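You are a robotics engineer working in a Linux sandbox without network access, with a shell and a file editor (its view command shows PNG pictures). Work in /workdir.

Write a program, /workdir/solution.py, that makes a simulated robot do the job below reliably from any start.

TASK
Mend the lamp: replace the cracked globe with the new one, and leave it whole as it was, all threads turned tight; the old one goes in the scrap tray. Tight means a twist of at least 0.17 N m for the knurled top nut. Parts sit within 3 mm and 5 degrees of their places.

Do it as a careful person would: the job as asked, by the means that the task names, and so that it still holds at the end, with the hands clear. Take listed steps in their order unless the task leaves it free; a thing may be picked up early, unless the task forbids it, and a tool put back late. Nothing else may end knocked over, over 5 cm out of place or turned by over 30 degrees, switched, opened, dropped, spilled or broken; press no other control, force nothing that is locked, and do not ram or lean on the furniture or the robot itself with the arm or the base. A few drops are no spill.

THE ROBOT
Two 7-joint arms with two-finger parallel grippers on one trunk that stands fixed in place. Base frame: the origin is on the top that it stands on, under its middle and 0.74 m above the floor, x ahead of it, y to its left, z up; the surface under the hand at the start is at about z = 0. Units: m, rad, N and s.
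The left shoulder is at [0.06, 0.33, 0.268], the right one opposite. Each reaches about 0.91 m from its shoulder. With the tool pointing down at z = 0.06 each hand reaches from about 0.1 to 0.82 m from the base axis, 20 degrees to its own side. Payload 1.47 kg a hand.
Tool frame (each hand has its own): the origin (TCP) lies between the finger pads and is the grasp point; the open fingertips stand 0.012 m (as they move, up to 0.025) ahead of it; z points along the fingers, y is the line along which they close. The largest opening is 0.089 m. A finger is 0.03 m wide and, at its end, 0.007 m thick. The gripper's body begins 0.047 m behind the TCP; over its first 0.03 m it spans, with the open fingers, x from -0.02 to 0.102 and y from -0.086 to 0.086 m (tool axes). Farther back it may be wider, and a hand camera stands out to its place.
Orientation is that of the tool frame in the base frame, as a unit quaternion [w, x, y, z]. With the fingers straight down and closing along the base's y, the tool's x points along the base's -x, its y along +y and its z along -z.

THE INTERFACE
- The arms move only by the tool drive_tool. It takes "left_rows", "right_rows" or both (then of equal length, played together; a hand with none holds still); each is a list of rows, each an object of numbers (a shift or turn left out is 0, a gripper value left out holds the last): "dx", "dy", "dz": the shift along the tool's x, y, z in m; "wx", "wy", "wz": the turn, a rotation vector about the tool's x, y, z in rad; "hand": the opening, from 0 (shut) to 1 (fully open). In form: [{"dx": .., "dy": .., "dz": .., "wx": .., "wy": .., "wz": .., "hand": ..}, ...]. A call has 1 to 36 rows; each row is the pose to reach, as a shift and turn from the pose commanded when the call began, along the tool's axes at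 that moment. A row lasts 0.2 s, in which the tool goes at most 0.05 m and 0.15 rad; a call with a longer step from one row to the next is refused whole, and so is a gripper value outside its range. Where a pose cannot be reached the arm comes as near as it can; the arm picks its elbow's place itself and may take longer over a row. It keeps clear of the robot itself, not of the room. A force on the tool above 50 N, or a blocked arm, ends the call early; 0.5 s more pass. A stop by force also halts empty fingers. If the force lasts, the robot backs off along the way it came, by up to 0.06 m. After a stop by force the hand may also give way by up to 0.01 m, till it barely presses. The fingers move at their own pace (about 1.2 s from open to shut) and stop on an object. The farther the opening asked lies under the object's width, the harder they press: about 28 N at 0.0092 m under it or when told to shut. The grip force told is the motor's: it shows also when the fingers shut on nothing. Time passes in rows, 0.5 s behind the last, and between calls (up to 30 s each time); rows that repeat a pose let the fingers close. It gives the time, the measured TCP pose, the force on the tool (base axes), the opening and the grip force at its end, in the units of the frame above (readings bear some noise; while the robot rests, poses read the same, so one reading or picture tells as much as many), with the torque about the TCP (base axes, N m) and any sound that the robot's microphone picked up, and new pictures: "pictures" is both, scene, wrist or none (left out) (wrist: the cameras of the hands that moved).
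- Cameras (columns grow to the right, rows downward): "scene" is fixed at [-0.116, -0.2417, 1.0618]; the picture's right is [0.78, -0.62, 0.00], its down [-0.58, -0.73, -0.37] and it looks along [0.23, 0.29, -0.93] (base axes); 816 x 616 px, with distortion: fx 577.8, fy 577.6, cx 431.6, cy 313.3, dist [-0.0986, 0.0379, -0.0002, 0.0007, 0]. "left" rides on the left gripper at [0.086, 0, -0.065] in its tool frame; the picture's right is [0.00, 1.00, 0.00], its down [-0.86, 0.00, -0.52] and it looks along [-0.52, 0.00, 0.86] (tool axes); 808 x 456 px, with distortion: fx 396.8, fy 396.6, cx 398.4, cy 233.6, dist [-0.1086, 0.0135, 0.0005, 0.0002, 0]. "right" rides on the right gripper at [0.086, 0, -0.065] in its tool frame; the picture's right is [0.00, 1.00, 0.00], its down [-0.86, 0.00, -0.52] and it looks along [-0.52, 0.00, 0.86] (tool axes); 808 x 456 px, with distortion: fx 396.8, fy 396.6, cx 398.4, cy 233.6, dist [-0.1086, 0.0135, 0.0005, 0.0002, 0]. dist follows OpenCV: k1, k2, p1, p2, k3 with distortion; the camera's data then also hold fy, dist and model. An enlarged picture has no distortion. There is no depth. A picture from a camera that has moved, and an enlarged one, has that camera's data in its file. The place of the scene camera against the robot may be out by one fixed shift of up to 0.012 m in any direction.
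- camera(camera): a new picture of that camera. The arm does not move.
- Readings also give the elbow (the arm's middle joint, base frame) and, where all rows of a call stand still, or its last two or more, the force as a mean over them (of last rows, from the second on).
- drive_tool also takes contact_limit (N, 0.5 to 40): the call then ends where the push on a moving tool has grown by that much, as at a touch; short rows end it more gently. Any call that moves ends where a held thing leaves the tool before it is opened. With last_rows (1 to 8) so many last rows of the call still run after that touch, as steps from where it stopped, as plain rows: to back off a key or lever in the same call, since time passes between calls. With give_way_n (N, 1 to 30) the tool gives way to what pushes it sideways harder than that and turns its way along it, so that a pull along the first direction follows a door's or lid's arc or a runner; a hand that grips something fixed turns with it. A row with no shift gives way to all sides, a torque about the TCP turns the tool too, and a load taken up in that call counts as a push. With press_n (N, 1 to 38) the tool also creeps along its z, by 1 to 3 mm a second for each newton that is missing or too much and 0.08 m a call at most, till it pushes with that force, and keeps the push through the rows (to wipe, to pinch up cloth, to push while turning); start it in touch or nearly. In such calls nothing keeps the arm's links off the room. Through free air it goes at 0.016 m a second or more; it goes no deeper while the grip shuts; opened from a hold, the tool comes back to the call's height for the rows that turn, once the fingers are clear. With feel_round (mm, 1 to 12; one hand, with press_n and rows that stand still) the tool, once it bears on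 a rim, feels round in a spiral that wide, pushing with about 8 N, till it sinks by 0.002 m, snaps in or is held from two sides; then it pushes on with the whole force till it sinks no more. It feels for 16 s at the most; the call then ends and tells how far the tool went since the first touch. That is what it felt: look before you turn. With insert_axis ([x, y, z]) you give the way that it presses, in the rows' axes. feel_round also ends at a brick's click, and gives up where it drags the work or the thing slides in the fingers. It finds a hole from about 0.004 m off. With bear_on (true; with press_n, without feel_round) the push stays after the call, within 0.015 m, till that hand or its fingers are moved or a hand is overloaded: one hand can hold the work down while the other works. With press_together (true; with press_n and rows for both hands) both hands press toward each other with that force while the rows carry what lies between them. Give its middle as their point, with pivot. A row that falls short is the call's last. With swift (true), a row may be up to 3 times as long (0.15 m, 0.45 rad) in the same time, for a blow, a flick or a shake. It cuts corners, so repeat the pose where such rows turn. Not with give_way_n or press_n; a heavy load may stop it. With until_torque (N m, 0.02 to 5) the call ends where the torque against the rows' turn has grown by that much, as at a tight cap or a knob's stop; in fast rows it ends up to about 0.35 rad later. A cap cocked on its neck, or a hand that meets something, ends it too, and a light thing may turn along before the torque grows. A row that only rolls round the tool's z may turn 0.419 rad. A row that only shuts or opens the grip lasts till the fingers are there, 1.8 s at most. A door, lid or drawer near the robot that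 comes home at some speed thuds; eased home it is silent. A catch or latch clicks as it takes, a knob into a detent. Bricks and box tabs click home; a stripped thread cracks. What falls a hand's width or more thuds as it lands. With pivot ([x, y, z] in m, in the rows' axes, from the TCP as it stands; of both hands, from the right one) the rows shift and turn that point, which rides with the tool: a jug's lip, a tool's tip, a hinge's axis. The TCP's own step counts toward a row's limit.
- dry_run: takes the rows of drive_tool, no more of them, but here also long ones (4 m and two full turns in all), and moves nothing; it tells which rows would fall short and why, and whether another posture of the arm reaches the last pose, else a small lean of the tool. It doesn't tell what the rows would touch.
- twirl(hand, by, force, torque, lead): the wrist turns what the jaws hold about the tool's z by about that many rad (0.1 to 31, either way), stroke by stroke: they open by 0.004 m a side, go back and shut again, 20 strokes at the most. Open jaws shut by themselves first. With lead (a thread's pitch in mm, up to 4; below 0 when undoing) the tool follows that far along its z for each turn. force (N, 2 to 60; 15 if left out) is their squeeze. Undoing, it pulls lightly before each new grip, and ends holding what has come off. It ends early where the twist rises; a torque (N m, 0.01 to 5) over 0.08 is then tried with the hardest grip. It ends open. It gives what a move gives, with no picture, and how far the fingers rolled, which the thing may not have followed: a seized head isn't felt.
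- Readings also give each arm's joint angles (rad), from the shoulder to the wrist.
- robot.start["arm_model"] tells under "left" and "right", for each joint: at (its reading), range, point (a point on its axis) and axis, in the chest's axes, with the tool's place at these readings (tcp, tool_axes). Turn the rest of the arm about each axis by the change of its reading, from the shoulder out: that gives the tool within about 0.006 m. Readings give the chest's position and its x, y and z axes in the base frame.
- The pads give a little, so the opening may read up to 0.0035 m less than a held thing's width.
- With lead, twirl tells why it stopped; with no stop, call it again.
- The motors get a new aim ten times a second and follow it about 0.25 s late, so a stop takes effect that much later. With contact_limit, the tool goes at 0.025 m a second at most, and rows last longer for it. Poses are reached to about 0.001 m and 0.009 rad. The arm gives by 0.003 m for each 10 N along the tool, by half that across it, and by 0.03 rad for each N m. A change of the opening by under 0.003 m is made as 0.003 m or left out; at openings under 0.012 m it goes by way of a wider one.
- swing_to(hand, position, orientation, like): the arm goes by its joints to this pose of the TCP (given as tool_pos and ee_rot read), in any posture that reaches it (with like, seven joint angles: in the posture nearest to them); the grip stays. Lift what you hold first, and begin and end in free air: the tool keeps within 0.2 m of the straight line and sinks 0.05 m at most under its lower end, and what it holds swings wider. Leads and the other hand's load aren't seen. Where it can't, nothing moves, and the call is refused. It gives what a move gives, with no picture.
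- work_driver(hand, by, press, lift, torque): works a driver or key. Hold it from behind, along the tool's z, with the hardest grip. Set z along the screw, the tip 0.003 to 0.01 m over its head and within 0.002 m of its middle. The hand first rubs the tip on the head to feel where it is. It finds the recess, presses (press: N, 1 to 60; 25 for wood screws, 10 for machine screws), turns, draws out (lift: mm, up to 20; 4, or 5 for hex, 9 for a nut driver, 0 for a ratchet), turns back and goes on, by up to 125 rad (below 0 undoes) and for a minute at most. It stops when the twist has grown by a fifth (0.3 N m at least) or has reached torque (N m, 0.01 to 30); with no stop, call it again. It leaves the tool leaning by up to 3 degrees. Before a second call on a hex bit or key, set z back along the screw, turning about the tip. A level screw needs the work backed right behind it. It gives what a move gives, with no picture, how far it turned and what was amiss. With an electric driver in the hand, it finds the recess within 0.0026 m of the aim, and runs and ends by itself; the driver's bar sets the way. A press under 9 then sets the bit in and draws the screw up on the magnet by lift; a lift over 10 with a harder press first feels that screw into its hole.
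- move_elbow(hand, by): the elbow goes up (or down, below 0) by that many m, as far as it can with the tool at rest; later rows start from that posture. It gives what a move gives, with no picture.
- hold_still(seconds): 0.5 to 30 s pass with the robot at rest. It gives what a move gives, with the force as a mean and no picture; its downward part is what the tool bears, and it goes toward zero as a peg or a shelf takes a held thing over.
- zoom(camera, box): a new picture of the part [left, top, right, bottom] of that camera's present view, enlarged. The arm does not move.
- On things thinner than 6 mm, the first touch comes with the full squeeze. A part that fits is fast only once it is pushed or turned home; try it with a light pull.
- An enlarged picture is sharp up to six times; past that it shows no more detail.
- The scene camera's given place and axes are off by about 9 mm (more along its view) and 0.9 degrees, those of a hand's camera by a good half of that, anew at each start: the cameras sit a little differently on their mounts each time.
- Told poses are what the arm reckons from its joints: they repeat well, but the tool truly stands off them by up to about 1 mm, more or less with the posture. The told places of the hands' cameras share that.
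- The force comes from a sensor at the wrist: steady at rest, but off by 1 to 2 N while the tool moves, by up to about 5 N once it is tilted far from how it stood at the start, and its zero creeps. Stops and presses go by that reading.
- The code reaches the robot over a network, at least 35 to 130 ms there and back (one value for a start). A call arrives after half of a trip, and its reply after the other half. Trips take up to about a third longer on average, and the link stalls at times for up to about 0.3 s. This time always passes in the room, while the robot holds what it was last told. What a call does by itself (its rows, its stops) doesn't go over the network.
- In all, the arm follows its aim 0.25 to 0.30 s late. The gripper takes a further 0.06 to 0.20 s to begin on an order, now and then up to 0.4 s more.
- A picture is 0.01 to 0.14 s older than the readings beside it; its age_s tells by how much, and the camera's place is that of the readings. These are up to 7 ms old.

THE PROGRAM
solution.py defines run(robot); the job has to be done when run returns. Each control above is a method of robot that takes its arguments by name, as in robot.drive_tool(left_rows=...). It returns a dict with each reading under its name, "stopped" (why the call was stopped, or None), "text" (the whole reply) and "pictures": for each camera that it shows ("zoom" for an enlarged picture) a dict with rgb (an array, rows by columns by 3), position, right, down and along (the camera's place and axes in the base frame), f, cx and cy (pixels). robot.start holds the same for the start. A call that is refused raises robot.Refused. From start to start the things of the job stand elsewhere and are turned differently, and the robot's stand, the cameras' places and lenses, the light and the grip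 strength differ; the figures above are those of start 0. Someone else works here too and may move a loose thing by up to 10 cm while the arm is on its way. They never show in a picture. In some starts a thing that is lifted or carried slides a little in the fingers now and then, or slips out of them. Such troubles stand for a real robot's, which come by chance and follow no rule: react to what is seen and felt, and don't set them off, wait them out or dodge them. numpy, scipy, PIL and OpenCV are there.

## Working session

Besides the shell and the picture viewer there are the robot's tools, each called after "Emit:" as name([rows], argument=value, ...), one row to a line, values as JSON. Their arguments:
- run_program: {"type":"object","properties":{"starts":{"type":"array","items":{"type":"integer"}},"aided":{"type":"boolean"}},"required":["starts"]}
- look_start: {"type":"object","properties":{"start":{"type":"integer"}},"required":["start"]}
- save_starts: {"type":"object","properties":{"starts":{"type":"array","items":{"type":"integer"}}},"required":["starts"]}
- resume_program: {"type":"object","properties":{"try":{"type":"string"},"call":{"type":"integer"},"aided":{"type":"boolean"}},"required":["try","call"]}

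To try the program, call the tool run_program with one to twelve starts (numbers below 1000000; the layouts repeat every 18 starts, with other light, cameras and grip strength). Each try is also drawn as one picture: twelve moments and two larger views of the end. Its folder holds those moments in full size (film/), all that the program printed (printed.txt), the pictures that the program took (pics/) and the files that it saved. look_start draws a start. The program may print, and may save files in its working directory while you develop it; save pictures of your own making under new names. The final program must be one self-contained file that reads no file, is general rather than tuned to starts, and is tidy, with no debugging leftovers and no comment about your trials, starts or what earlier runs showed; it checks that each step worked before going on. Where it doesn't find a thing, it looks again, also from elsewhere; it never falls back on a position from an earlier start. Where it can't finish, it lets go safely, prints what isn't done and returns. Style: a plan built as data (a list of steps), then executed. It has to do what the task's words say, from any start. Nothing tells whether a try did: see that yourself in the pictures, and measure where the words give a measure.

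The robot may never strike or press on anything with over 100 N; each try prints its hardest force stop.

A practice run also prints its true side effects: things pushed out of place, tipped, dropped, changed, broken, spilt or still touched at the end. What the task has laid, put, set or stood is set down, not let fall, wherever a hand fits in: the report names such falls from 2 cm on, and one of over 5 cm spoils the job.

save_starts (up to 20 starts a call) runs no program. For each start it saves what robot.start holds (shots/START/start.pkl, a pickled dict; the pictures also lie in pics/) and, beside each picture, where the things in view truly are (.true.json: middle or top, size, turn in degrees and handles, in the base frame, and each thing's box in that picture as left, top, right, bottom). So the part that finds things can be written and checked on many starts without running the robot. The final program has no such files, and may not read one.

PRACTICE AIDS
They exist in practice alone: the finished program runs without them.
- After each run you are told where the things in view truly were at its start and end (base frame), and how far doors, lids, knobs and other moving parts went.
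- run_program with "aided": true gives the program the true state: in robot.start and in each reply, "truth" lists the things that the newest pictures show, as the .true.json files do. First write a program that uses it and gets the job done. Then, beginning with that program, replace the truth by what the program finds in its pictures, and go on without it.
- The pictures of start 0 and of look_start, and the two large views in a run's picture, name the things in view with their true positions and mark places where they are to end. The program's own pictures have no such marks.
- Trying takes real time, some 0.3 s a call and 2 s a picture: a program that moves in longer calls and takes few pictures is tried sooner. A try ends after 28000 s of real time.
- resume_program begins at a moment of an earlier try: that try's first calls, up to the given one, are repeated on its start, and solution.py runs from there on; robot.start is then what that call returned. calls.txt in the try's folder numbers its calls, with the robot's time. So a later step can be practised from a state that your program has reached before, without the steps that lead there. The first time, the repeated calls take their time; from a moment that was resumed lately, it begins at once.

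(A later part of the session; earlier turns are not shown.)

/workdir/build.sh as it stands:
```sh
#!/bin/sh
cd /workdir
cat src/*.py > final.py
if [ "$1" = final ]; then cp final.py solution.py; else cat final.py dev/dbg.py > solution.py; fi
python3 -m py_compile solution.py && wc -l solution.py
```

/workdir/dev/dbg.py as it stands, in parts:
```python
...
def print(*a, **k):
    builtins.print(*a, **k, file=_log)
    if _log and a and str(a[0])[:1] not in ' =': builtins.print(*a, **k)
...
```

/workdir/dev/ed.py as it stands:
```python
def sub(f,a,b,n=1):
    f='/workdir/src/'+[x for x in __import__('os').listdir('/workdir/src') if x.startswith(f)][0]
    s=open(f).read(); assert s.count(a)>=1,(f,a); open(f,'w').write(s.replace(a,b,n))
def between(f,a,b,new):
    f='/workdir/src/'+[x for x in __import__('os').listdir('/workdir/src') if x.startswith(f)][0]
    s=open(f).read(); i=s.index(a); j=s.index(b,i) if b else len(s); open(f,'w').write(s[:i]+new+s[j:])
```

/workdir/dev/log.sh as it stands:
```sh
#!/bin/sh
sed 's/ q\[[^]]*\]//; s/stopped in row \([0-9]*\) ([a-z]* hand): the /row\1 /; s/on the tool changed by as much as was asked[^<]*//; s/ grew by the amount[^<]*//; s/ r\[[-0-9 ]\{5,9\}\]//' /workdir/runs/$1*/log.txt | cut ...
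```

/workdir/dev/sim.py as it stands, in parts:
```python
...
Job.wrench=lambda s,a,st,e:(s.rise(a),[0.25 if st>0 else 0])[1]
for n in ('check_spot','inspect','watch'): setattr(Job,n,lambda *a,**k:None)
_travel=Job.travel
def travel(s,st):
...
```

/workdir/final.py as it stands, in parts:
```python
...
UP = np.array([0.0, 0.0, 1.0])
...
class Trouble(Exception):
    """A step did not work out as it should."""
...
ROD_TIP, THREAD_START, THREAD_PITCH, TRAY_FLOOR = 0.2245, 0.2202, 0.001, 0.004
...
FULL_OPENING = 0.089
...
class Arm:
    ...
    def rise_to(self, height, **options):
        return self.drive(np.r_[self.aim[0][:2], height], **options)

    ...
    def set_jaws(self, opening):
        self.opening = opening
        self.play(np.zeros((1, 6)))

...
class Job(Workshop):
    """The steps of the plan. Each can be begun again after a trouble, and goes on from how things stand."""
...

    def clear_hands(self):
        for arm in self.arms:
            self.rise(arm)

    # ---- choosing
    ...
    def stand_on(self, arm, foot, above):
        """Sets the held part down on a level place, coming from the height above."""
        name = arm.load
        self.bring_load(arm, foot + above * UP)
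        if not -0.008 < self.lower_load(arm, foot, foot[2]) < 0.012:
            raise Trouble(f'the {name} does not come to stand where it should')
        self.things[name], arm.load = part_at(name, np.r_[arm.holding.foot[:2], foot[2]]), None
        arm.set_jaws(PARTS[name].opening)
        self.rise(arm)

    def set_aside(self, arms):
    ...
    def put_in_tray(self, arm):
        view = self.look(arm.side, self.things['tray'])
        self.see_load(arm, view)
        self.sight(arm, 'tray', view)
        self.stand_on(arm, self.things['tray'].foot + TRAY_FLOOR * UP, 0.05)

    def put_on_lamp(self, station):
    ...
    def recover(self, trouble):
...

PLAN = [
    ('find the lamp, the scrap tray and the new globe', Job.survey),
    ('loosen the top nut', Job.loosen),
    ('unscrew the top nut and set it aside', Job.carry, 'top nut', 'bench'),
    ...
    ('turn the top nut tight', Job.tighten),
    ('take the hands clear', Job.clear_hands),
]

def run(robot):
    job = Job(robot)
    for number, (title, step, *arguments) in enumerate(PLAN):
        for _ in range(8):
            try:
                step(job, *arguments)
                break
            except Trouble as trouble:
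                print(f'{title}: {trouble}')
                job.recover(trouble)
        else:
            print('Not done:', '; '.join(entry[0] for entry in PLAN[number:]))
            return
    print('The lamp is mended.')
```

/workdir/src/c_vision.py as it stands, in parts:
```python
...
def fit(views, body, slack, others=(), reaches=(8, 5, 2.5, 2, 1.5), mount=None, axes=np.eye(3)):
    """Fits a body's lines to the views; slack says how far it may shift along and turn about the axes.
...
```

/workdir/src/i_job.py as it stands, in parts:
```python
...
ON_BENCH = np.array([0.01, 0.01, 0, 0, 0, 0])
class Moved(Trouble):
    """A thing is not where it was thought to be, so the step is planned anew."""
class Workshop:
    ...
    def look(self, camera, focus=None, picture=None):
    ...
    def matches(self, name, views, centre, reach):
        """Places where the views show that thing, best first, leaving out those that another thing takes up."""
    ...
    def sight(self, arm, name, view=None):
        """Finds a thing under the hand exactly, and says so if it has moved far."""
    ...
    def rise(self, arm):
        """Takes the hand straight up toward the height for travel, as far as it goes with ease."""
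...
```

```bash
cd /workdir; cat > /tmp/e.py <<'E'
exec(open('/workdir/dev/ed.py').read())
sub('j','''    def clear_hands(self):
        for arm in self.arms:
            self.rise(arm)
''','''    def inspect(self):
        for arm in self.arms:
            self.rise(arm)
        view = self.sight(self.last_arm, 'lamp')
        if fit([view], self.things['lamp'], ON_BENCH)[2] < 0.4:
            raise Trouble('the lamp does not look whole')
''')
sub('j',"    ('take the hands clear', Job.clear_hands),","    ('take the hands clear and look the lamp over', Job.inspect),")
sub('j','''        self.stand_on(arm, self.things['tray'].foot + TRAY_FLOOR * UP, 0.05)
''','''        name = arm.load
        self.stand_on(arm, self.things['tray'].foot + TRAY_FLOOR * UP, 0.05)
        view = self.look(arm.side, self.things[name])
        if fit([view], self.things[name], ON_BENCH)[2] < 0.3:
            for stray in self.matches(name, [view], self.things[name].foot, 0.2)[:1]:
                self.things[name] = stray
                raise Moved(f'the {name} stands beside the tray')
''')
sub('j','''

PLAN = [''','''
    def let_go(self):
        """Sets down what the hands still hold: on a free place, or else where they are."""
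        for arm in self.arms:
            if arm.load:
                attempt(self, 'let go', Job.set_aside, [arm])
            if arm.load:
                with suppress(Trouble):
                    arm.rise_to(0.02, step=0.01, contact_limit=4)
                    arm.load = None
                    arm.set_jaws(FULL_OPENING)
                    self.rise(arm)


PLAN = [''')
between('j','def run(robot):',None,'''def attempt(job, title, step, *arguments):
    """Does a step, beginning it anew after each trouble; tells whether it got done."""
    for _ in range(10):
        try:
            step(job, *arguments)
            return True
        except Trouble as trouble:
            print(f'{title}: {trouble}')
            job.recover(trouble)
    return False


def run(robot):
    job = Job(robot)
    for number, entry in enumerate(PLAN):
        if not attempt(job, *entry):
            job.let_go()
            print('Not done:', '; '.join(title for title, *_ in PLAN[number:]))
            return
    print('The lamp is mended.')
''')
E
python3 /tmp/e.py; sed -i "s/('check_spot','inspect','watch')/('check_spot','watch')/" dev/sim.py; sed -i 's/^_travel=Job.travel/fit=lambda v,b,*a,**k:(b,None,1.)\n_travel=Job.travel/' dev/sim.py; ./build.sh; OMP_NUM_THREADS=1 python3 dev/sim.py 7; rm -rf runs/00* runs/01[0-4]* runs/02[23]*/view_*
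```

```text
1577 solution.py
--- 7 B
The lamp is mended.
  sim 114 cpu 41 MB 204 wall -0.044 arms 0.072 |3r|0r|9r@ nut(61,-21)|1r|13lr@cowl(29,-15)|1r|1r@hade(35,-3)|1r|1r@lobe(55,-37)|2r|1r|1r|1r|8r|1r|8r|4r|3r|0r
```

Emit:
run_program(starts=[36,37,41,45,48,49], aided=true)

```text
start 36: the program ran to its end; ended at 417 s after 118 calls; force stops 0; side effects: none; picture: runs/024_start36/film.png
truly, at the start (base frame, m): new globe middle [0.056, -0.193, 0.04], turned -172.0 degrees; lamp shade middle [0.13, -0.05, 0.179], turned -90.0 degrees; vent cowl middle [0.13, -0.05, 0.207], turned -90.0 degrees; knurled top nut middle [0.13, -0.05, 0.224], turned -90.0 degrees; scrap tray top [0.231, 0.236, 0.004], turned -117.0 degrees; lamp leaflet middle [0.466, 0.205, 0.133], turned -90.0 degrees
truly, at the end (base frame, m): new globe middle [0.056, -0.193, 0.04], turned -172.0 degrees; lamp shade middle [0.276, 0.045, 0.022], turned -28.0 degrees; vent cowl middle [0.38, -0.09, 0.007], turned 173.0 degrees; knurled top nut middle [0.29, -0.074, 0.01], turned -18.0 degrees; cracked globe middle [0.155, -0.18, 0.04], turned -170.0 degrees; scrap tray top [0.231, 0.236, 0.004], turned -117.0 degrees; lamp tank middle [0.131, -0.05, 0.112], turned -89.0 degrees
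find the lamp, the scrap tray and the new globe: the left camera is set
put the cracked globe in the scrap tray: the left arm refused a move: it found no way there; nothing moved
put the cracked globe in the scrap tray: the left arm refused a move: it found no way there; nothing moved
put the cracked globe in the scrap tray: the left arm refused a move: it found no way there; nothing moved
put the cracked globe in the scrap tray: the left arm refused a move: it found no way there; nothing moved
put the cracked globe in the scrap tray: the left arm refused a move: it found no way there; nothing moved
put the cracked globe in the scrap tray: the left arm refused a move: it found no way there; nothing moved
put the cracked globe in the scrap tray: the left arm refused a move: it found no way there; nothing moved
put the cracked globe in the scrap tray: the left arm refused a move: it found no way there; nothing moved
put the cracked globe in the scrap tray: the left arm refused a move: it found no way there; nothing moved
put the cracked globe in the scrap tray: the left arm refused a move: it found no way there; nothing moved
Not done: put the cracked globe in the scrap tray; fit the new globe; put the shade back; put the cowl back; start the top nut on its thread; run the top nut down; turn the top nut tight; take the hands clear and look the lamp over
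real 604 cpu 85 sim 417.0 pics 21 MB 393

start 37: the program ran to its end; ended at 704 s after 203 calls; force stops 0; side effects: none; picture: runs/024_start37/film.png
truly, at the start (base frame, m): new globe middle [0.28, -0.021, 0.04], turned 173.0 degrees; lamp shade middle [0.438, -0.198, 0.179], turned 135.0 degrees; vent cowl middle [0.438, -0.198, 0.207], turned 135.0 degrees; knurled top nut middle [0.438, -0.198, 0.224], turned 135.0 degrees; cracked globe middle [0.438, -0.198, 0.134], turned 135.0 degrees; scrap tray top [0.656, -0.302, 0.004], turned 162.0 degrees; lamp leaflet middle [0.44, -0.611, 0.133], turned 152.0 degrees
truly, at the end (base frame, m): new globe middle [0.437, -0.196, 0.134], turned 122.0 degrees; lamp shade middle [0.436, -0.196, 0.178], turned -147.0 degrees; vent cowl middle [0.437, -0.196, 0.207], turned 69.0 degrees; knurled top nut middle [0.437, -0.195, 0.223], turned 98.0 degrees; cracked globe middle [0.655, -0.298, 0.044], turned -153.0 degrees; scrap tray top [0.656, -0.302, 0.004], turned 162.0 degrees; lamp tank middle [0.437, -0.195, 0.112], turned 167.0 degrees; scrap tray middle [0.656, -0.302, 0.02], turned 162.0 degrees
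find the lamp, the scrap tray and the new globe: the right camera is set
The lamp is mended.
real 943 cpu 57 sim 703.7 pics 39 MB 399

start 41: the program ran to its end; ended at 657 s after 209 calls; force stops 0; side effects: none; picture: runs/024_start41/film.png
truly, at the start (base frame, m): new globe middle [-0.003, -0.195, 0.04], turned -37.0 degrees; lamp shade middle [0.13, -0.15, 0.179], turned -90.0 degrees; vent cowl middle [0.13, -0.15, 0.207], turned -90.0 degrees; knurled top nut middle [0.13, -0.15, 0.224], turned -90.0 degrees; scrap tray top [0.242, 0.165, 0.004], turned -79.0 degrees; lamp leaflet middle [0.511, -0.009, 0.133], turned -89.0 degrees
truly, at the end (base frame, m): lamp shade middle [0.131, -0.149, 0.178], turned -97.0 degrees; vent cowl middle [0.132, -0.149, 0.207], turned -144.0 degrees; knurled top nut middle [0.132, -0.148, 0.223], turned -130.0 degrees; cracked globe middle [0.24, 0.164, 0.044], turned 18.0 degrees; scrap tray top [0.242, 0.165, 0.004], turned -79.0 degrees; lamp tank middle [0.132, -0.148, 0.112], turned -98.0 degrees
find the lamp, the scrap tray and the new globe: the left camera is set
loosen the top nut: the left arm took another posture than planned
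The lamp is mended.
real 897 cpu 75 sim 656.9 pics 39 MB 408

start 45: the program ran to its end; ended at 647 s after 210 calls; force stops 0; side effects: none; picture: runs/024_start45/film.png
truly, at the start (base frame, m): new globe middle [0.391, 0.502, 0.04], turned 16.0 degrees; lamp shade middle [0.42, 0.3, 0.179], turned 90.0 degrees; vent cowl middle [0.42, 0.3, 0.207], turned 90.0 degrees; knurled top nut middle [0.42, 0.3, 0.224], turned 90.0 degrees; cracked globe middle [0.42, 0.3, 0.134], turned 90.0 degrees; scrap tray top [0.47, 0.04, 0.004], turned 128.0 degrees; lamp leaflet middle [0.218, 0.022, 0.133], turned 96.0 degrees
truly, at the end (base frame, m): new globe middle [0.411, 0.301, 0.134], turned -36.0 degrees; lamp shade middle [0.411, 0.301, 0.178], turned 70.0 degrees; vent cowl middle [0.41, 0.301, 0.207], turned -88.0 degrees; knurled top nut middle [0.411, 0.302, 0.223], turned -38.0 degrees; cracked globe middle [0.469, 0.042, 0.044], turned -31.0 degrees; scrap tray top [0.47, 0.04, 0.004], turned 128.0 degrees; lamp tank middle [0.411, 0.302, 0.112], turned 71.0 degrees; lamp leaflet middle [0.223, 0.024, 0.133], turned 95.0 degrees; scrap tray middle [0.47, 0.04, 0.02], turned 128.0 degrees
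find the lamp, the scrap tray and the new globe: the left camera is set
The lamp is mended.
real 870 cpu 59 sim 647.3 pics 39 MB 410

start 48: the program ran to its end; ended at 695 s after 216 calls; force stops 0; side effects: none; picture: runs/024_start48/film.png
truly, at the start (base frame, m): new globe middle [0.187, 0.182, 0.04], turned 122.0 degrees; lamp shade middle [0.07, 0.15, 0.179], turned 90.0 degrees; vent cowl middle [0.07, 0.15, 0.207], turned 90.0 degrees; knurled top nut middle [0.07, 0.15, 0.224], turned 90.0 degrees; scrap tray top [0.157, -0.071, 0.004], turned 107.0 degrees
truly, at the end (base frame, m): lamp shade middle [0.068, 0.15, 0.178], turned -179.0 degrees; vent cowl middle [0.068, 0.15, 0.207], turned 23.0 degrees; knurled top nut middle [0.069, 0.15, 0.223], turned -109.0 degrees; cracked globe middle [0.159, -0.071, 0.044], turned 72.0 degrees; scrap tray top [0.157, -0.071, 0.004], turned 107.0 degrees; lamp tank middle [0.069, 0.15, 0.112], turned 88.0 degrees; lamp leaflet middle [-0.196, 0.009, 0.133], turned 93.0 degrees; scrap tray middle [0.157, -0.071, 0.02], turned 107.0 degrees
find the lamp, the scrap tray and the new globe: the right camera is set
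unscrew the top nut and set it aside: the right arm took another posture than planned
set the shade aside: the right arm took another posture than planned
set the shade aside: the right arm took another posture than planned
The lamp is mended.
real 924 cpu 83 sim 695.3 pics 39 MB 417

start 49: the program ran to its end; ended at 474 s after 122 calls; force stops 0; side effects: lamp old globe is still touched; lamp globe is still touched; picture: runs/024_start49/film.png
truly, at the start (base frame, m): new globe middle [0.203, -0.129, 0.04], turned 165.0 degrees; lamp shade middle [0.22, -0.3, 0.179], turned 90.0 degrees; vent cowl middle [0.22, -0.3, 0.207], turned 90.0 degrees; knurled top nut middle [0.22, -0.3, 0.224], turned 90.0 degrees; cracked globe middle [0.22, -0.3, 0.134], turned 90.0 degrees; scrap tray top [0.195, -0.609, 0.004], turned 100.0 degrees; lamp tank middle [0.22, -0.3, 0.112], turned 90.0 degrees
truly, at the end (base frame, m): new globe middle [0.204, -0.126, 0.042], turned 165.0 degrees; lamp shade middle [0.335, -0.15, 0.022], turned 122.0 degrees; vent cowl middle [0.275, -0.031, 0.007], turned -166.0 degrees; knurled top nut middle [0.364, -0.033, 0.01], turned -148.0 degrees; cracked globe middle [0.482, 0.0, 0.208], turned 84.0 degrees; scrap tray top [0.195, -0.609, 0.004], turned 100.0 degrees; lamp tank middle [0.22, -0.304, 0.112], turned 133.0 degrees
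find the lamp, the scrap tray and the new globe: the left camera is set
put the cracked globe in the scrap tray: the right camera is set
put the cracked globe in the scrap tray: the right arm refused a move: it found no way there; nothing moved
put the cracked globe in the scrap tray: the right arm refused a move: it found no way there; nothing moved
put the cracked globe in the scrap tray: the right arm refused a move: it found no way there; nothing moved
put the cracked globe in the scrap tray: the right arm refused a move: it found no way there; nothing moved
put the cracked globe in the scrap tray: the right arm refused a move: it found no way there; nothing moved
put the cracked globe in the scrap tray: the right arm refused a move: it found no way there; nothing moved
put the cracked globe in the scrap tray: the right arm refused a move: it found no way there; nothing moved
put the cracked globe in the scrap tray: the right arm refused a move: it found no way there; nothing moved
put the cracked globe in the scrap tray: the right arm refused a move: it found no way there; nothing moved
let go: the right arm refused a move: it found no way there; nothing moved
let go: the right arm refused a move: it found no way there; nothing moved
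let go: the right arm refused a move: it found no way there; nothing moved
let go: the right arm refused a move: it found no way there; nothing moved
let go: the right arm refused a move: it found no way there; nothing moved
let go: the right arm refused a move: it found no way there; nothing moved
let go: the right arm refused a move: it found no way there; nothing moved
let go: the right arm refused a move: it found no way there; nothing moved
let go: the right arm refused a move: it found no way there; nothing moved
let go: the right arm refused a move: it found no way there; nothing moved
Not done: put the cracked globe in the scrap tray; fit the new globe; put the shade back; put the cowl back; start the top nut on its thread; run the top nut down; turn the top nut tight; take the hands clear and look the lamp over
real 697 cpu 112 sim 473.5 pics 23 MB 437
```

```bash
cd /workdir; grep -n "==== step 5" runs/024_start36/log.txt; awk '/==== step 5/,0' runs/024_start36/log.txt | cut -c1-230 | head -50; echo; awk '/==== step 5/,0' runs/024_start49/log.txt | cut -c1-230 | grep -v "^    " | head -64
```

```text
134:==== step 5 put the cracked globe in the scrap tray at call 82
==== step 5 put the cracked globe in the scrap tray at call 82
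 take left cost 1.2 roll 0.0 cracked globe
 travel left cost 1.2 roll 0.0
  #83 t336 l swing  p[131.3 -50.1 339.8] e[0.8 0.4 -0.2] r[-1 3 1] w68.4/0 F[-0.5 -0.1 0.0] T0.02 q[1.26 -0.31 0.11 2.04 0.04 1.42 -2.41]
  #84 camera {'camera': 'left'}
    fit lamp v[18] foot[130.4 -50.7 -0.0] d[-0.1 -0.2 0.0] tilt[0 -0] found 0.90
  #85 t339 l rows4 wz-0.00  p[130.0 -50.6 214.0] e[-0.4 0.1 0.0] r[-3 3 1] w88.8/0 F[-0.5 -0.2 0.2] T0.02 q[1.25 -0.26 0.13 2.35 0.04 1.05 -2.41]
  #86 camera {'camera': 'left'}
    fit lamp v[19] foot[131.0 -50.7 -0.0] d[0.6 -0.1 0.0] tilt[0 -0] found 0.66
    fit old v[19] foot[131.0 -50.8 94.0] d[0.0 -0.1 0.0] tilt[-0 -0] found 0.82
  #87 t341 l rows7 wz0.00 {'contact': 5} p[130.7 -50.7 181.3] e[-0.3 0.1 -0.7] r[-1 3 1] w88.8/0 F[-0.5 -0.1 0.2] T0.01 q[1.25 -0.22 0.13 2.41 0.04 0.95 -2.41]
  #88 t343 l rows1 wz0.00  p[130.8 -50.7 181.6] e[-0.2 0.1 -0.4] r[-3 3 1] w56.8/28 F[-0.6 0.0 0.4] T0.02 q[1.25 -0.22 0.13 2.41 0.04 0.95 -2.41]
  #89 t346 l rows10 wz-0.00 {'contact': np.float64(7.2)} p[130.9 -50.8 195.0] e[-0.1 0.0 -0.6] r[-1 3 1] w56.8/27 F[-0.5 -0.1 -0.8] T0.00 q[1.25 -0.24 0.13 2.39 0.04 0.99 -2.41] <old [132 -51 147] y-85 t0>
  #90 t348 l rows4 wz-0.00  p[131.3 -50.6 339.5] e[0.3 0.2 -0.5] r[-1 3 -1] w56.8/27 F[-0.3 -0.1 -0.7] T0.01 q[1.23 -0.31 0.13 2.04 0.04 1.42 -2.42] <old [132 -51 292] y-85 t0>
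 travel left cost 17.1 roll 0.0
  #91 t352 r swing  p[291.1 -171.9 550.0] e[-0.1 0.0 0.0] r[-2 -4 -1] w88.8/0 F[-0.1 -0.5 -0.7] T-0.01 q[0.61 -0.37 -0.00 1.42 -0.01 2.09 -2.29]
  #92 t354 l swing  p[169.0 -196.7 308.4] e[-0.5 -0.4 0.2] r[3 -1 -1] w56.4/26 F[-0.8 0.2 -0.5] T0.08 q[1.45 -0.15 -0.13 2.17 0.34 0.62 -1.41] like[1.51 -0.15 -0.19 2.18 0.32 0.61 -1.41] <old [166 -221 267] y-10 t32>
   REFUSED swing_to it found no way there; nothing moved
  #92 t354 l swing  p[169.0 -196.7 308.4] e[-155.3 -120.8 15.0] r[617 -1121 -2058] w56.4/26 F[-0.8 0.2 -0.5] T0.08 q[1.45 -0.15 -0.13 2.17 0.34 0.62 -1.41] like[1.82 -0.19 -0.47 2.24 2.06 -0.52 -0.93] <old [166 -221 267] y-10 t32>
put the cracked globe in the scrap tray: the left arm refused a move: it found no way there; nothing moved
 recover 
  #93 t355 l rows1 wz-0.00  p[169.3 -196.4 329.4] e[-0.2 -0.1 -0.6] r[5 -2 -1] w56.4/26 F[-0.5 0.1 -0.7] T0.05 q[1.44 -0.16 -0.13 2.13 0.31 0.68 -1.39] <old [167 -221 288] y-10 t32>
 travel left cost 16.3 roll 0.0
   REFUSED swing_to it found no way there; nothing moved
  #93 t355 l swing  p[169.3 -196.4 329.4] e[-32.8 -19.2 199.1] r[22 -827 -1394] w56.4/26 F[-0.5 0.1 -0.7] T0.05 q[1.44 -0.16 -0.13 2.13 0.31 0.68 -1.39] like[1.64 0.15 -0.23 2.35 1.35 0.09 -0.75] <old [167 -221 288] y-10 t32>
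put the cracked globe in the scrap tray: the left arm refused a move: it found no way there; nothing moved
 recover 
  #94 t359 l rows1 wz0.00  p[169.3 -196.5 329.4] e[-0.2 -0.2 -0.6] r[3 -1 -1] w56.4/26 F[-0.6 0.0 -0.8] T0.05 q[1.44 -0.16 -0.13 2.13 0.31 0.68 -1.39]
 travel left cost 16.3 roll 0.0
  #95 t364 l swing  p[256.4 54.1 146.9] e[-0.2 0.4 -0.9] r[4 -3 4] w56.4/25 F[-0.6 0.1 -0.4] T0.05 q[0.77 -0.62 0.33 3.01 0.94 0.27 -1.44] <old [267 32 106] y36 t31>
   REFUSED swing_to it found no way there; nothing moved
  #95 t364 l swing  p[256.4 54.1 146.9] e[53.2 178.3 -232.6] r[620 -886 -1346] w56.4/25 F[-0.6 0.1 -0.4] T0.05 q[0.77 -0.62 0.33 3.01 0.94 0.27 -1.44] like[2.18 -0.21 -0.62 1.88 2.53 -0.75 -1.26] <old [267 32 106] y36 t31>
put the cracked globe in the scrap tray: the left arm refused a move: it found no way there; nothing moved
 recover 
  #96 t366 l rows5 wz-0.00  p[256.6 54.3 339.8] e[0.0 0.6 -0.2] r[4 -1 2] w56.4/26 F[-0.6 0.1 -0.4] T0.06 q[0.49 -0.96 0.26 2.62 0.53 1.01 -1.16] <old [267 33 298] y36 t31>
 travel left cost 16.6 roll 0.0
   REFUSED swing_to it found no way there; nothing moved
  #96 t366 l swing  p[256.6 54.3 339.8] e[-114.0 -84.1 -118.9] r[1324 -394 -1266] w56.4/26 F[-0.6 0.1 -0.4] T0.06 q[0.49 -0.96 0.26 2.62 0.53 1.01 -1.16] like[0.92 -0.95 0.08 2.64 1.84 -0.40 -0.91] <old [267 33 298] y36 t31>
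put the cracked globe in the scrap tray: the left arm refused a move: it found no way there; nothing moved
 recover 
 travel left cost 16.6 roll 0.0
  #97 t374 l swing  p[64.5 -49.9 399.4] e[-0.2 0.1 -0.6] r[3 -1 -1] w56.4/25 F[-0.4 -0.4 -0.7] T0.01 q[0.80 -0.38 0.58 1.85 0.20 1.61 -1.11] <old [66 -49 352] y-8 t1>
   REFUSED swing_to it found no way there; nothing moved
  #97 t374 l swing  p[64.5 -49.9 399.4] e[-137.2 109.2 -93.6] r[1132 -858 -1207] w56.4/25 F[-0.4 -0.4 -0.7] T0.01 q[0.80 -0.38 0.58 1.85 0.20 1.61 -1.11] like[0.98 -0.52 0.28 2.29 1.55 0.30 -1.02] <old [66 -49 352] y-8 t1>
put the cracked globe in the scrap tray: the left arm refused a move: it found no way there; nothing moved
 recover 
 travel left cost 17.7 roll 0.0
  #98 t379 l swing  p[240.0 66.0 447.6] e[1.0 0.2 0.3] r[0 3 -0] w56.4/25 F[-0.5 -0.3 -0.7] T0.00 q[0.46 -0.48 0.33 1.83 0.16 1.77 -0.87] <old [240 67 400] y39 t1>
  #99 t382 l swing  p[217.6 -80.3 203.3] e[-0.3 0.2 -0.5] r[-0 -1 -0] w56.4/26 F[-0.4 -0.1 -0.6] T0.04 q[1.17 -0.34 0.04 2.68 1.15 0.29 0.05] <old [216 -112 168] y135 t42>
   REFUSED swing_to it found no way there; nothing moved

==== step 5 put the cracked globe in the scrap tray at call 81
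 take right cost 36.1 roll 0.0 cracked globe
 travel right cost 36.1 roll 0.0
  #82 t346 l swing  p[291.3 171.8 550.7] e[0.0 -0.1 0.7] r[-1 -6 1] w68.4/0 F[0.0 -0.4 0.3] T0.01 q[0.57 -0.37 0.02 1.42 0.01 2.08 0.39]
  #83 t348 r swing  p[181.0 192.5 561.2] e[0.3 0.1 -0.7] r[1 -1 -0] w88.8/0 F[-0.8 -0.1 0.2] T-0.07 q[1.02 -0.42 0.38 2.09 -1.51 0.52 2.62]
  #84 t351 r swing  p[123.3 -81.9 150.4] e[-0.3 -1.0 -0.0] r[2 2 4] w88.8/0 F[-0.2 -0.4 0.3] T0.00 q[0.38 -0.50 0.68 2.62 -2.62 -0.73 2.79] like[0.46 -0.46 0.65 2.61 -2.68 -0.71 2.88]
  #85 t352 r swing  p[122.1 -144.4 139.4] e[0.5 -0.0 0.3] r[1 1 -2] w88.8/0 F[0.2 -0.4 0.3] T-0.01 q[0.24 -0.55 0.77 2.67 -2.69 -0.87 2.75] like[0.41 -0.47 0.67 2.66 -2.80 -0.83 2.90]
  #86 t353 r swing  p[220.6 -302.8 340.3] e[-0.0 0.1 0.3] r[4 -1 5] w88.8/0 F[-0.3 -0.4 0.1] T-0.02 q[-0.45 -0.61 0.31 2.24 -2.96 -1.50 2.37]
  #87 camera {'camera': 'right'}
 calibrate right lamp 
  #88 t356 r rows6 wz0.70  p[218.8 -310.0 274.1] e[-0.3 0.4 -0.4] r[0 6 2] w88.8/0 F[-0.2 -0.6 0.2] T0.00 q[-0.92 -0.76 0.52 2.46 -2.79 -1.39 2.69]
  #89 camera {'camera': 'right'}
  #90 t357 r rows3 wz-0.35  p[220.6 -303.5 340.7] e[-0.0 -0.6 0.7] r[-2 -2 0] w88.8/0 F[-0.3 -0.4 -0.1] T-0.01 q[-0.81 -0.70 0.45 2.25 -2.85 -1.54 2.47]
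  #91 camera {'camera': 'right'}
put the cracked globe in the scrap tray: the right camera is set
 recover 
 take right cost 17.0 roll 0.0 cracked globe
 travel right cost 17.0 roll 0.0
  #92 t361 r swing  p[220.9 -304.8 340.0] e[-0.0 0.2 0.0] r[-2 -0 -2] w88.8/0 F[-0.1 -0.4 0.1] T-0.01 q[-0.78 -0.69 0.44 2.25 -2.87 -1.54 2.41]
  #93 camera {'camera': 'right'}
  #94 t362 r rows4 wz0.00  p[220.5 -304.8 213.4] e[-0.5 0.1 -0.6] r[-0 2 -2] w88.8/0 F[-0.3 -0.5 0.1] T0.01 q[-0.77 -0.69 0.54 2.60 -2.78 -1.18 2.37]
  #95 camera {'camera': 'right'}
  #96 t365 r rows7 wz-0.00 {'contact': 5} p[220.7 -304.9 181.5] e[-0.1 0.3 -0.5] r[-0 0 -2] w88.8/0 F[-0.3 -0.6 0.1] T0.00 q[-0.78 -0.66 0.58 2.67 -2.75 -1.08 2.36] <leaf [-76 -629 133] y92 t0>
  #97 t367 r rows1 wz0.00  p[220.7 -305.0 181.6] e[-0.1 0.2 -0.4] r[-0 0 -2] w57.6/27 F[-0.2 -0.6 0.6] T0.00 q[-0.78 -0.66 0.58 2.67 -2.75 -1.08 2.36]
  #98 t370 r rows10 wz-0.00 {'contact': np.float64(7.3)} p[220.9 -305.2 195.8] e[0.1 0.0 0.2] r[-2 -0 -2] w57.6/27 F[-0.4 -0.5 -0.6] T0.00 q[-0.78 -0.67 0.56 2.64 -2.77 -1.13 2.36] <old [221 -305 148] y130 t0>
  #99 t371 r rows4 wz-0.00  p[220.6 -305.7 340.5] e[-0.2 -0.5 0.5] r[-0 0 -2] w57.6/27 F[-0.3 -0.4 -0.9] T0.00 q[-0.81 -0.70 0.45 2.25 -2.86 -1.54 2.38] <old [221 -305 293] y130 t0>
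 travel right cost 6.3 roll 0.0
  #100 t375 r swing  p[306.4 -106.1 390.9] e[0.0 0.9 0.6] r[-3 -3 -2] w57.6/27 F[-0.4 -0.4 -0.6] T0.00 q[-0.92 -0.56 1.08 1.69 -2.65 -1.52 1.87] <old [315 -103 344] y-164 t11>
  #101 t377 r swing  p[441.8 -23.0 760.8] e[0.3 0.0 -0.1] r[0 3 7] w57.6/28 F[-1.5 0.0 -0.4] T-0.08 q[-0.50 -0.63 0.59 1.67 -1.78 -0.23 1.58] like[-0.52 -0.64 0.61 1.64 -1.88 -0.24 1.69] <old [484 -6 774] y84 t106>
   REFUSED swing_to it found no way there; nothing moved
  #101 t377 r swing  p[441.8 -23.0 760.8] e[128.4 420.3 -112.6] r[-1353 214 829] w57.6/28 F[-1.5 0.0 -0.4] T-0.08 q[-0.50 -0.63 0.59 1.67 -1.78 -0.23 1.58] like[-0.13 -0.72 0.13 1.60 -1.11 1.05 1.52] <old [484 -6 774] y84 t106>
put the cracked globe in the scrap tray: the right arm refused a move: it found no way there; nothing moved
 recover 
 travel right cost 4.4 roll 0.0
   REFUSED swing_to it found no way there; nothing moved
  #101 t377 r swing  p[441.8 -23.0 760.8] e[116.5 496.3 -50.1] r[-1171 43 1246] w57.6/28 F[-1.5 0.0 -0.4] T-0.08 q[-0.50 -0.63 0.59 1.67 -1.78 -0.23 1.58] like[-0.44 -0.67 0.15 1.62 -0.91 1.10 1.17] <old [484 -6 774] y84 t106>
put the cracked globe in the scrap tray: the right arm refused a move: it found no way there; nothing moved
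 recover 
 travel right cost 4.4 roll 0.0
   REFUSED swing_to it found no way there; nothing moved
  #101 t377 r swing  p[441.8 -23.0 760.8] e[76.2 261.8 -23.4] r[-885 -339 849] w57.6/28 F[-1.5 0.0 -0.4] T-0.08 q[-0.50 -0.63 0.59 1.67 -1.78 -0.23 1.58] like[-0.20 -0.74 0.40 1.63 -0.68 1.16 0.95] <old [484 -6 774] y84 t106>
put the cracked globe in the scrap tray: the right arm refused a move: it found no way there; nothing moved
 recover 
 travel right cost 4.4 roll 0.0
   REFUSED swing_to it found no way there; nothing moved
  #101 t377 r swing  p[441.8 -23.0 760.8] e[13.3 199.9 -8.2] r[-589 -535 627] w57.6/28 F[-1.5 0.0 -0.4] T-0.08 q[-0.50 -0.63 0.59 1.67 -1.78 -0.23 1.58] like[0.15 -0.55 0.30 1.59 -0.74 1.09 0.74] <old [484 -6 774] y84 t106>
put the cracked globe in the scrap tray: the right arm refused a move: it found no way there; nothing moved
 recover 
 travel right cost 4.4 roll 0.0
   REFUSED swing_to it found no way there; nothing moved
  #101 t377 r swing  p[441.8 -23.0 760.8] e[85.7 290.5 -30.6] r[-1364 -202 752] w57.6/28 F[-1.5 0.0 -0.4] T-0.08 q[-0.50 -0.63 0.59 1.67 -1.78 -0.23 1.58] like[-0.12 -0.75 0.33 1.65 -0.75 1.16 1.42] <old [484 -6 774] y84 t106>
put the cracked globe in the scrap tray: the right arm refused a move: it found no way there; nothing moved
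 recover 
 travel right cost 4.4 roll 0.0
   REFUSED swing_to it found no way there; nothing moved
  #101 t377 r swing  p[441.8 -23.0 760.8] e[111.8 172.9 -26.2] r[-1726 -327 485] w57.6/28 F[-1.5 0.0 -0.4] T-0.08 q[-0.50 -0.63 0.59 1.67 -1.78 -0.23 1.58] like[-0.14 -0.76 0.50 1.55 -0.55 1.22 1.77] <old [484 -6 774] y84 t106>
put the cracked globe in the scrap tray: the right arm refused a move: it found no way there; nothing moved
 recover 
 travel right cost 4.4 roll 0.0
   REFUSED swing_to it found no way there; nothing moved
  #101 t377 r swing  p[441.8 -23.0 760.8] e[122.4 355.3 -61.0] r[-1787 303 746] w57.6/28 F[-1.5 0.0 -0.4] T-0.08 q[-0.50 -0.63 0.59 1.67 -1.78 -0.23 1.58] like[-0.49 -0.80 0.37 1.63 -0.78 1.14 1.89] <old [484 -6 774] y84 t106>
put the cracked globe in the scrap tray: the right arm refused a move: it found no way there; nothing moved
 recover 
 travel right cost 4.7 roll 0.0
```

```bash
cd /workdir; grep -B1 "another posture" runs/024_start4[18]/log.txt | cut -c1-250; dev/log.sh 024_start37 170 | awk '/==== step 1/,/==== step 3/' | grep -v "rows1 wz0.00  p.*w2" | head -70
```

```text
runs/024_start41/log.txt-  #10 t33 l swing  p[130.2 -149.3 339.7] e[-0.3 -0.0 -0.3] r[4 2 2] w88.8/0 F[0.1 -0.2 -0.4] T0.01 q[1.05 0.02 0.38 1.69 -0.01 1.43 -0.75] like[1.54 0.02 -0.12 1.70 0.00 1.42 -0.76]
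runs/024_start41/log.txt:loosen the top nut: the left arm took another posture than planned
--
runs/024_start48/log.txt-  #40 t66 r swing  p[69.2 149.0 339.9] e[0.1 -0.0 -0.1] r[4 0 1] w44.3/0 F[0.0 0.0 -0.1] T0.00 q[0.85 -0.00 0.70 1.72 0.00 1.42 0.59] like[1.46 0.00 0.09 1.72 -0.00 1.42 0.59]
runs/024_start48/log.txt:unscrew the top nut and set it aside: the right arm took another posture than planned
--
runs/024_start48/log.txt-  #72 t321 r swing  p[69.1 148.8 339.6] e[-0.4 -0.2 -0.4] r[-3 3 0] w74.2/0 F[-0.2 -0.4 -0.4] T0.00 q[0.93 0.00 0.63 1.72 0.00 1.42 -0.81] like[1.34 0.00 0.21 1.72 -0.00 1.42 -0.81]
runs/024_start48/log.txt:set the shade aside: the right arm took another posture than planned
--
runs/024_start48/log.txt-  #74 t325 r swing  p[69.1 149.0 339.9] e[-0.4 -0.0 -0.1] r[2 -2 -5] w74.2/0 F[0.2 -0.1 -0.1] T-0.02 q[0.92 0.00 0.63 1.72 -0.00 1.42 -1.20] like[1.34 0.00 0.21 1.72 -0.00 1.42 -1.21]
runs/024_start48/log.txt:set the shade aside: the right arm took another posture than planned
==== step 1 loosen the top nut at call 7
 travel right cost 2.2 roll -3.2
  #8 t27 r swing  p[438.7 -197.4 340.3] e[0.3 -0.2 0.3] w88.8/0 F[0.1 0.0 -0.1] T0.00
  #9 camera {'camera': 'right'}
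    fit lamp v[7] foot[438.1 -197.1 -0.0] d[-0.3 0.1 -0.0] tilt[-0 -0] found 0.92
  #10 t29 r rows2 wz0.00  p[438.3 -196.8 274.4] e[0.2 0.3 0.4] w45.2/0 F[0.0 -0.1 0.1] T0.01
  #11 camera {'camera': 'right'}
    fit lamp v[8] foot[438.1 -197.3 0.0] d[0.0 -0.2 0.0] tilt[-0 -0] found 0.91
  #12 t32 r rows7 wz0.00 {'contact': 5} p[437.8 -196.9 241.5] e[-0.3 0.4 -0.3] w45.2/0 F[0.1 -0.2 0.0] T0.00
 wrench right  
  #20 t39 r rows1 wz-0.10  p[437.4 -197.4 241.7] e[1.8 1.3 6.6] w24.4/27 F[1.0 0.7 10.3] T-0.25
  #21 t40 r rows1 wz-0.10  p[437.7 -197.5 241.6] e[2.1 1.1 6.9] w24.4/28 F[-1.4 -0.1 11.4] T-0.20
  #22 t41 r rows1 wz-0.10  p[437.7 -197.6 241.6] e[2.3 1.0 6.7] w24.4/28 F[1.4 0.3 10.4] T-0.15
  #23 t42 r rows1 wz-0.10  p[437.8 -197.6 241.6] e[2.2 0.9 7.0] w24.4/28 F[-1.8 -0.7 11.4] T-0.09
  #24 t43 r rows1 wz-0.10  p[437.8 -197.8 241.6] e[2.5 0.8 6.8] w24.4/28 F[1.4 0.5 10.2] T-0.03
  #25 t44 r rows1 wz-0.10  p[437.8 -197.9 241.6] e[2.4 0.6 7.1] w24.4/28 F[0.9 -0.1 10.6] T-0.01
  #29 t48 r rows1 wz0.00  p[437.9 -197.8 241.6] e[0.2 -0.0 0.1] w45.6/0 F[-0.1 -0.2 -0.1] T0.00
  #30 t49 r rows3 wz0.00  p[437.6 -198.2 339.8] e[-0.3 -0.4 -0.2] w45.2/0 F[-0.1 0.1 0.1] T-0.01
==== step 2 unscrew the top nut and set it aside at call 30
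 take right cost 0.6 roll -3.2 top nut
 travel right cost 0.6 roll -3.2
  #31 t53 r swing  p[437.7 -197.1 340.1] e[-0.4 0.2 0.1] w45.6/0 F[0.0 -0.2 0.0] T0.00
  #32 camera {'camera': 'right'}
    fit lamp v[9] foot[438.3 -197.0 0.0] d[0.2 0.3 0.0] tilt[-0 -0] found 0.88
  #33 t54 r rows2 wz0.00  p[438.5 -196.9 272.4] e[0.2 0.1 -0.6] w45.6/0 F[0.0 0.0 0.1] T-0.01
  #34 camera {'camera': 'right'}
    fit lamp v[10] foot[438.0 -197.3 0.0] d[-0.2 -0.3 0.0] tilt[-0 -0] found 0.93
  #35 t56 r rows7 wz0.00 {'contact': 5} p[438.0 -197.1 240.8] e[-0.0 0.2 0.0] w45.6/0 F[-0.1 -0.1 0.0] T0.00
 unscrew right
  #36 t124 r twirl -25.0 rolled -15.882  p[438.8 -197.4 244.0] e[0.8 -0.1 3.2] r[5 -13 -2972] w38.0/0 F[0.1 -0.4 0.0] T0.01 <nut [438 -198 226] y-1 t0>
  #37 t199 r twirl -25.0 rolled -15.708  p[438.8 -197.6 246.3] e[0.0 -0.2 2.3] w38.0/0 F[0.1 -0.1 0.1] T0.00 <nut [438 -198 229] y180 t0>
  #38 t285 r twirl -25.0 rolled -10.856  p[437.8 -196.4 248.3] e[-1.0 1.2 2.0] r[43 21 -2758] w38.0/0 F[0.3 -0.1 0.2] T0.00 <tank [437 -197 112] y-175 t0>
  #40 t289 r rows10 wz0.00 {'contact': np.float64(7.05)} p[437.7 -196.3 261.1] e[-0.1 0.1 0.8] w24.8/28 F[0.2 0.0 -0.5] T0.00 <nut [437 -197 242] y56 t0>
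  #41 t290 r rows2 wz0.00  p[437.5 -197.0 339.4] e[-0.3 -0.6 -0.6] w24.8/28 F[0.3 -0.3 -0.7] T0.01 <nut [437 -197 321] y56 t0>
 set_aside 
 travel right cost 10.6 roll 0.0
  #42 t305 r swing  p[545.0 -120.2 339.7] e[0.0 -0.2 -0.3] w24.8/28 F[0.0 0.0 -0.5] T0.00 <nut [544 -120 321] y33 t1>
  #43 camera {'camera': 'right'}
    fit nut v[11] foot[545.1 -120.0 312.8] d[-0.0 -0.1 0.1] tilt[-2 -2] found 0.42
    fit nut v[11] foot[542.5 -119.8 310.6] d[-2.3 -0.2 2.3] tilt[25 -4] found 0.84
  #44 t308 r rows8 wz0.00  p[547.1 -120.1 54.5] e[0.3 0.2 0.4] w24.8/28 F[-0.1 0.0 -0.8] T0.01 <nut [546 -121 36] y33 t0>
  #45 t310 r rows4 wz-0.00 {'contact': 5} p[547.0 -120.5 34.1] e[0.2 -0.2 -0.0] w24.8/28 F[0.0 0.0 -0.5] T0.00 <nut [546 -121 15] y33 t0>
  #46 t312 r rows8 wz-0.00 {'contact': 3.5} p[547.5 -120.3 28.3] e[0.7 -0.0 9.2] w24.8/28 F[-0.4 0.0 0.4] T0.01 STOP row6 force <nut [547 -121 10] y33 t0>
  #47 t313 r rows1 wz0.00  p[547.5 -120.3 28.3] e[0.7 -0.0 0.0] w44.8/0 F[0.1 0.1 0.2] T0.01
  #48 t315 r rows8 wz0.00  p[546.0 -120.6 339.7] e[-0.8 -0.3 -0.3] w44.8/0 F[0.2 -0.3 -0.5] T0.00
==== step 3 set the cowl aside at call 48
==== step 10 run the top nut down at call 159
 travel right cost 3.6 roll 3.2
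  #160 t521 r swing  p[437.5 -196.1 339.8] e[0.4 -0.3 -0.2] w45.2/0 F[-0.3 0.6 0.2] T0.00
  #161 camera {'camera': 'right'}
    fit lamp v[34] foot[438.7 -193.6 -0.0] d[1.6 2.2 -0.0] tilt[0 0] found 0.65
  #162 t522 r rows2 wz0.00  p[438.3 -193.3 279.3] e[-0.4 0.3 -0.4] w45.2/0 F[-0.4 0.5 0.4] T0.01
  #163 camera {'camera': 'right'}
    fit lamp v[35] foot[439.1 -193.5 -0.0] d[0.4 0.1 -0.0] tilt[-0 0] found 0.57
  #164 t525 r rows7 wz0.00 {'contact': 5} p[439.1 -193.7 246.7] e[-0.0 -0.2 -0.8] w45.2/0 F[-0.3 0.4 0.3] T0.02
  #165 t593 r twirl 31.0 rolled 19.722  p[438.7 -195.4 243.3] e[-0.4 -1.9 -4.2] w38.0/0 F[-0.4 0.6 0.3] T0.01 <shade [438 -196 179] y-134 t0> <cowl [439 -196 207] y83 t0>
  #166 t665 r twirl 31.0 rolled 14.818  p[437.3 -194.1 241.1] e[-1.4 1.3 -2.2] w37.6/0 F[-0.5 0.1 0.2] T0.01 STOP the twist at the wrist rose to the torque asked for <new
  #167 t666 r rows3 wz0.00  p[437.0 -194.5 340.0] e[-0.3 -0.4 0.0] w37.6/0 F[-0.5 0.1 -0.1] T0.00
==== step 11 turn the top nut tight at call 167
 travel right cost 3.2 roll 3.2
  #168 t672 r swing  p[439.3 -193.1 339.6] e[0.2 0.4 -0.4] w37.6/0 F[-0.7 0.2 0.0] T0.01
  #169 camera {'camera': 'right'}
    fit lamp v[36] foot[436.8 -194.9 -0.0] d[-2.3 -1.4 -0.0] tilt[-0 0] found 0.89
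  #170 t673 r rows2 wz-0.00  p[436.7 -194.2 273.2] e[-0.1 0.7 -0.8] w44.4/0 F[-0.3 0.3 0.1] T0.01
  #171 camera {'camera': 'right'}
    fit lamp v[37] foot[436.6 -194.7 -0.0] d[-0.2 0.2 0.0] tilt[-0 0] found 0.77
  #172 t676 r rows7 wz-0.00 {'contact': 5} p[436.8 -195.0 241.1] e[0.2 -0.3 -0.7] w44.4/0 F[-0.6 0.2 0.1] T0.01
 wrench right  
  #180 t683 r rows1 wz0.06  p[436.4 -194.8 241.1] e[2.5 0.4 6.5] w24.8/28 F[-1.2 -1.0 11.1] T0.09
  #181 t684 r rows1 wz0.06  p[436.3 -194.8 241.1] e[2.5 0.6 6.5] w24.8/27 F[1.0 1.7 10.1] T0.09
```

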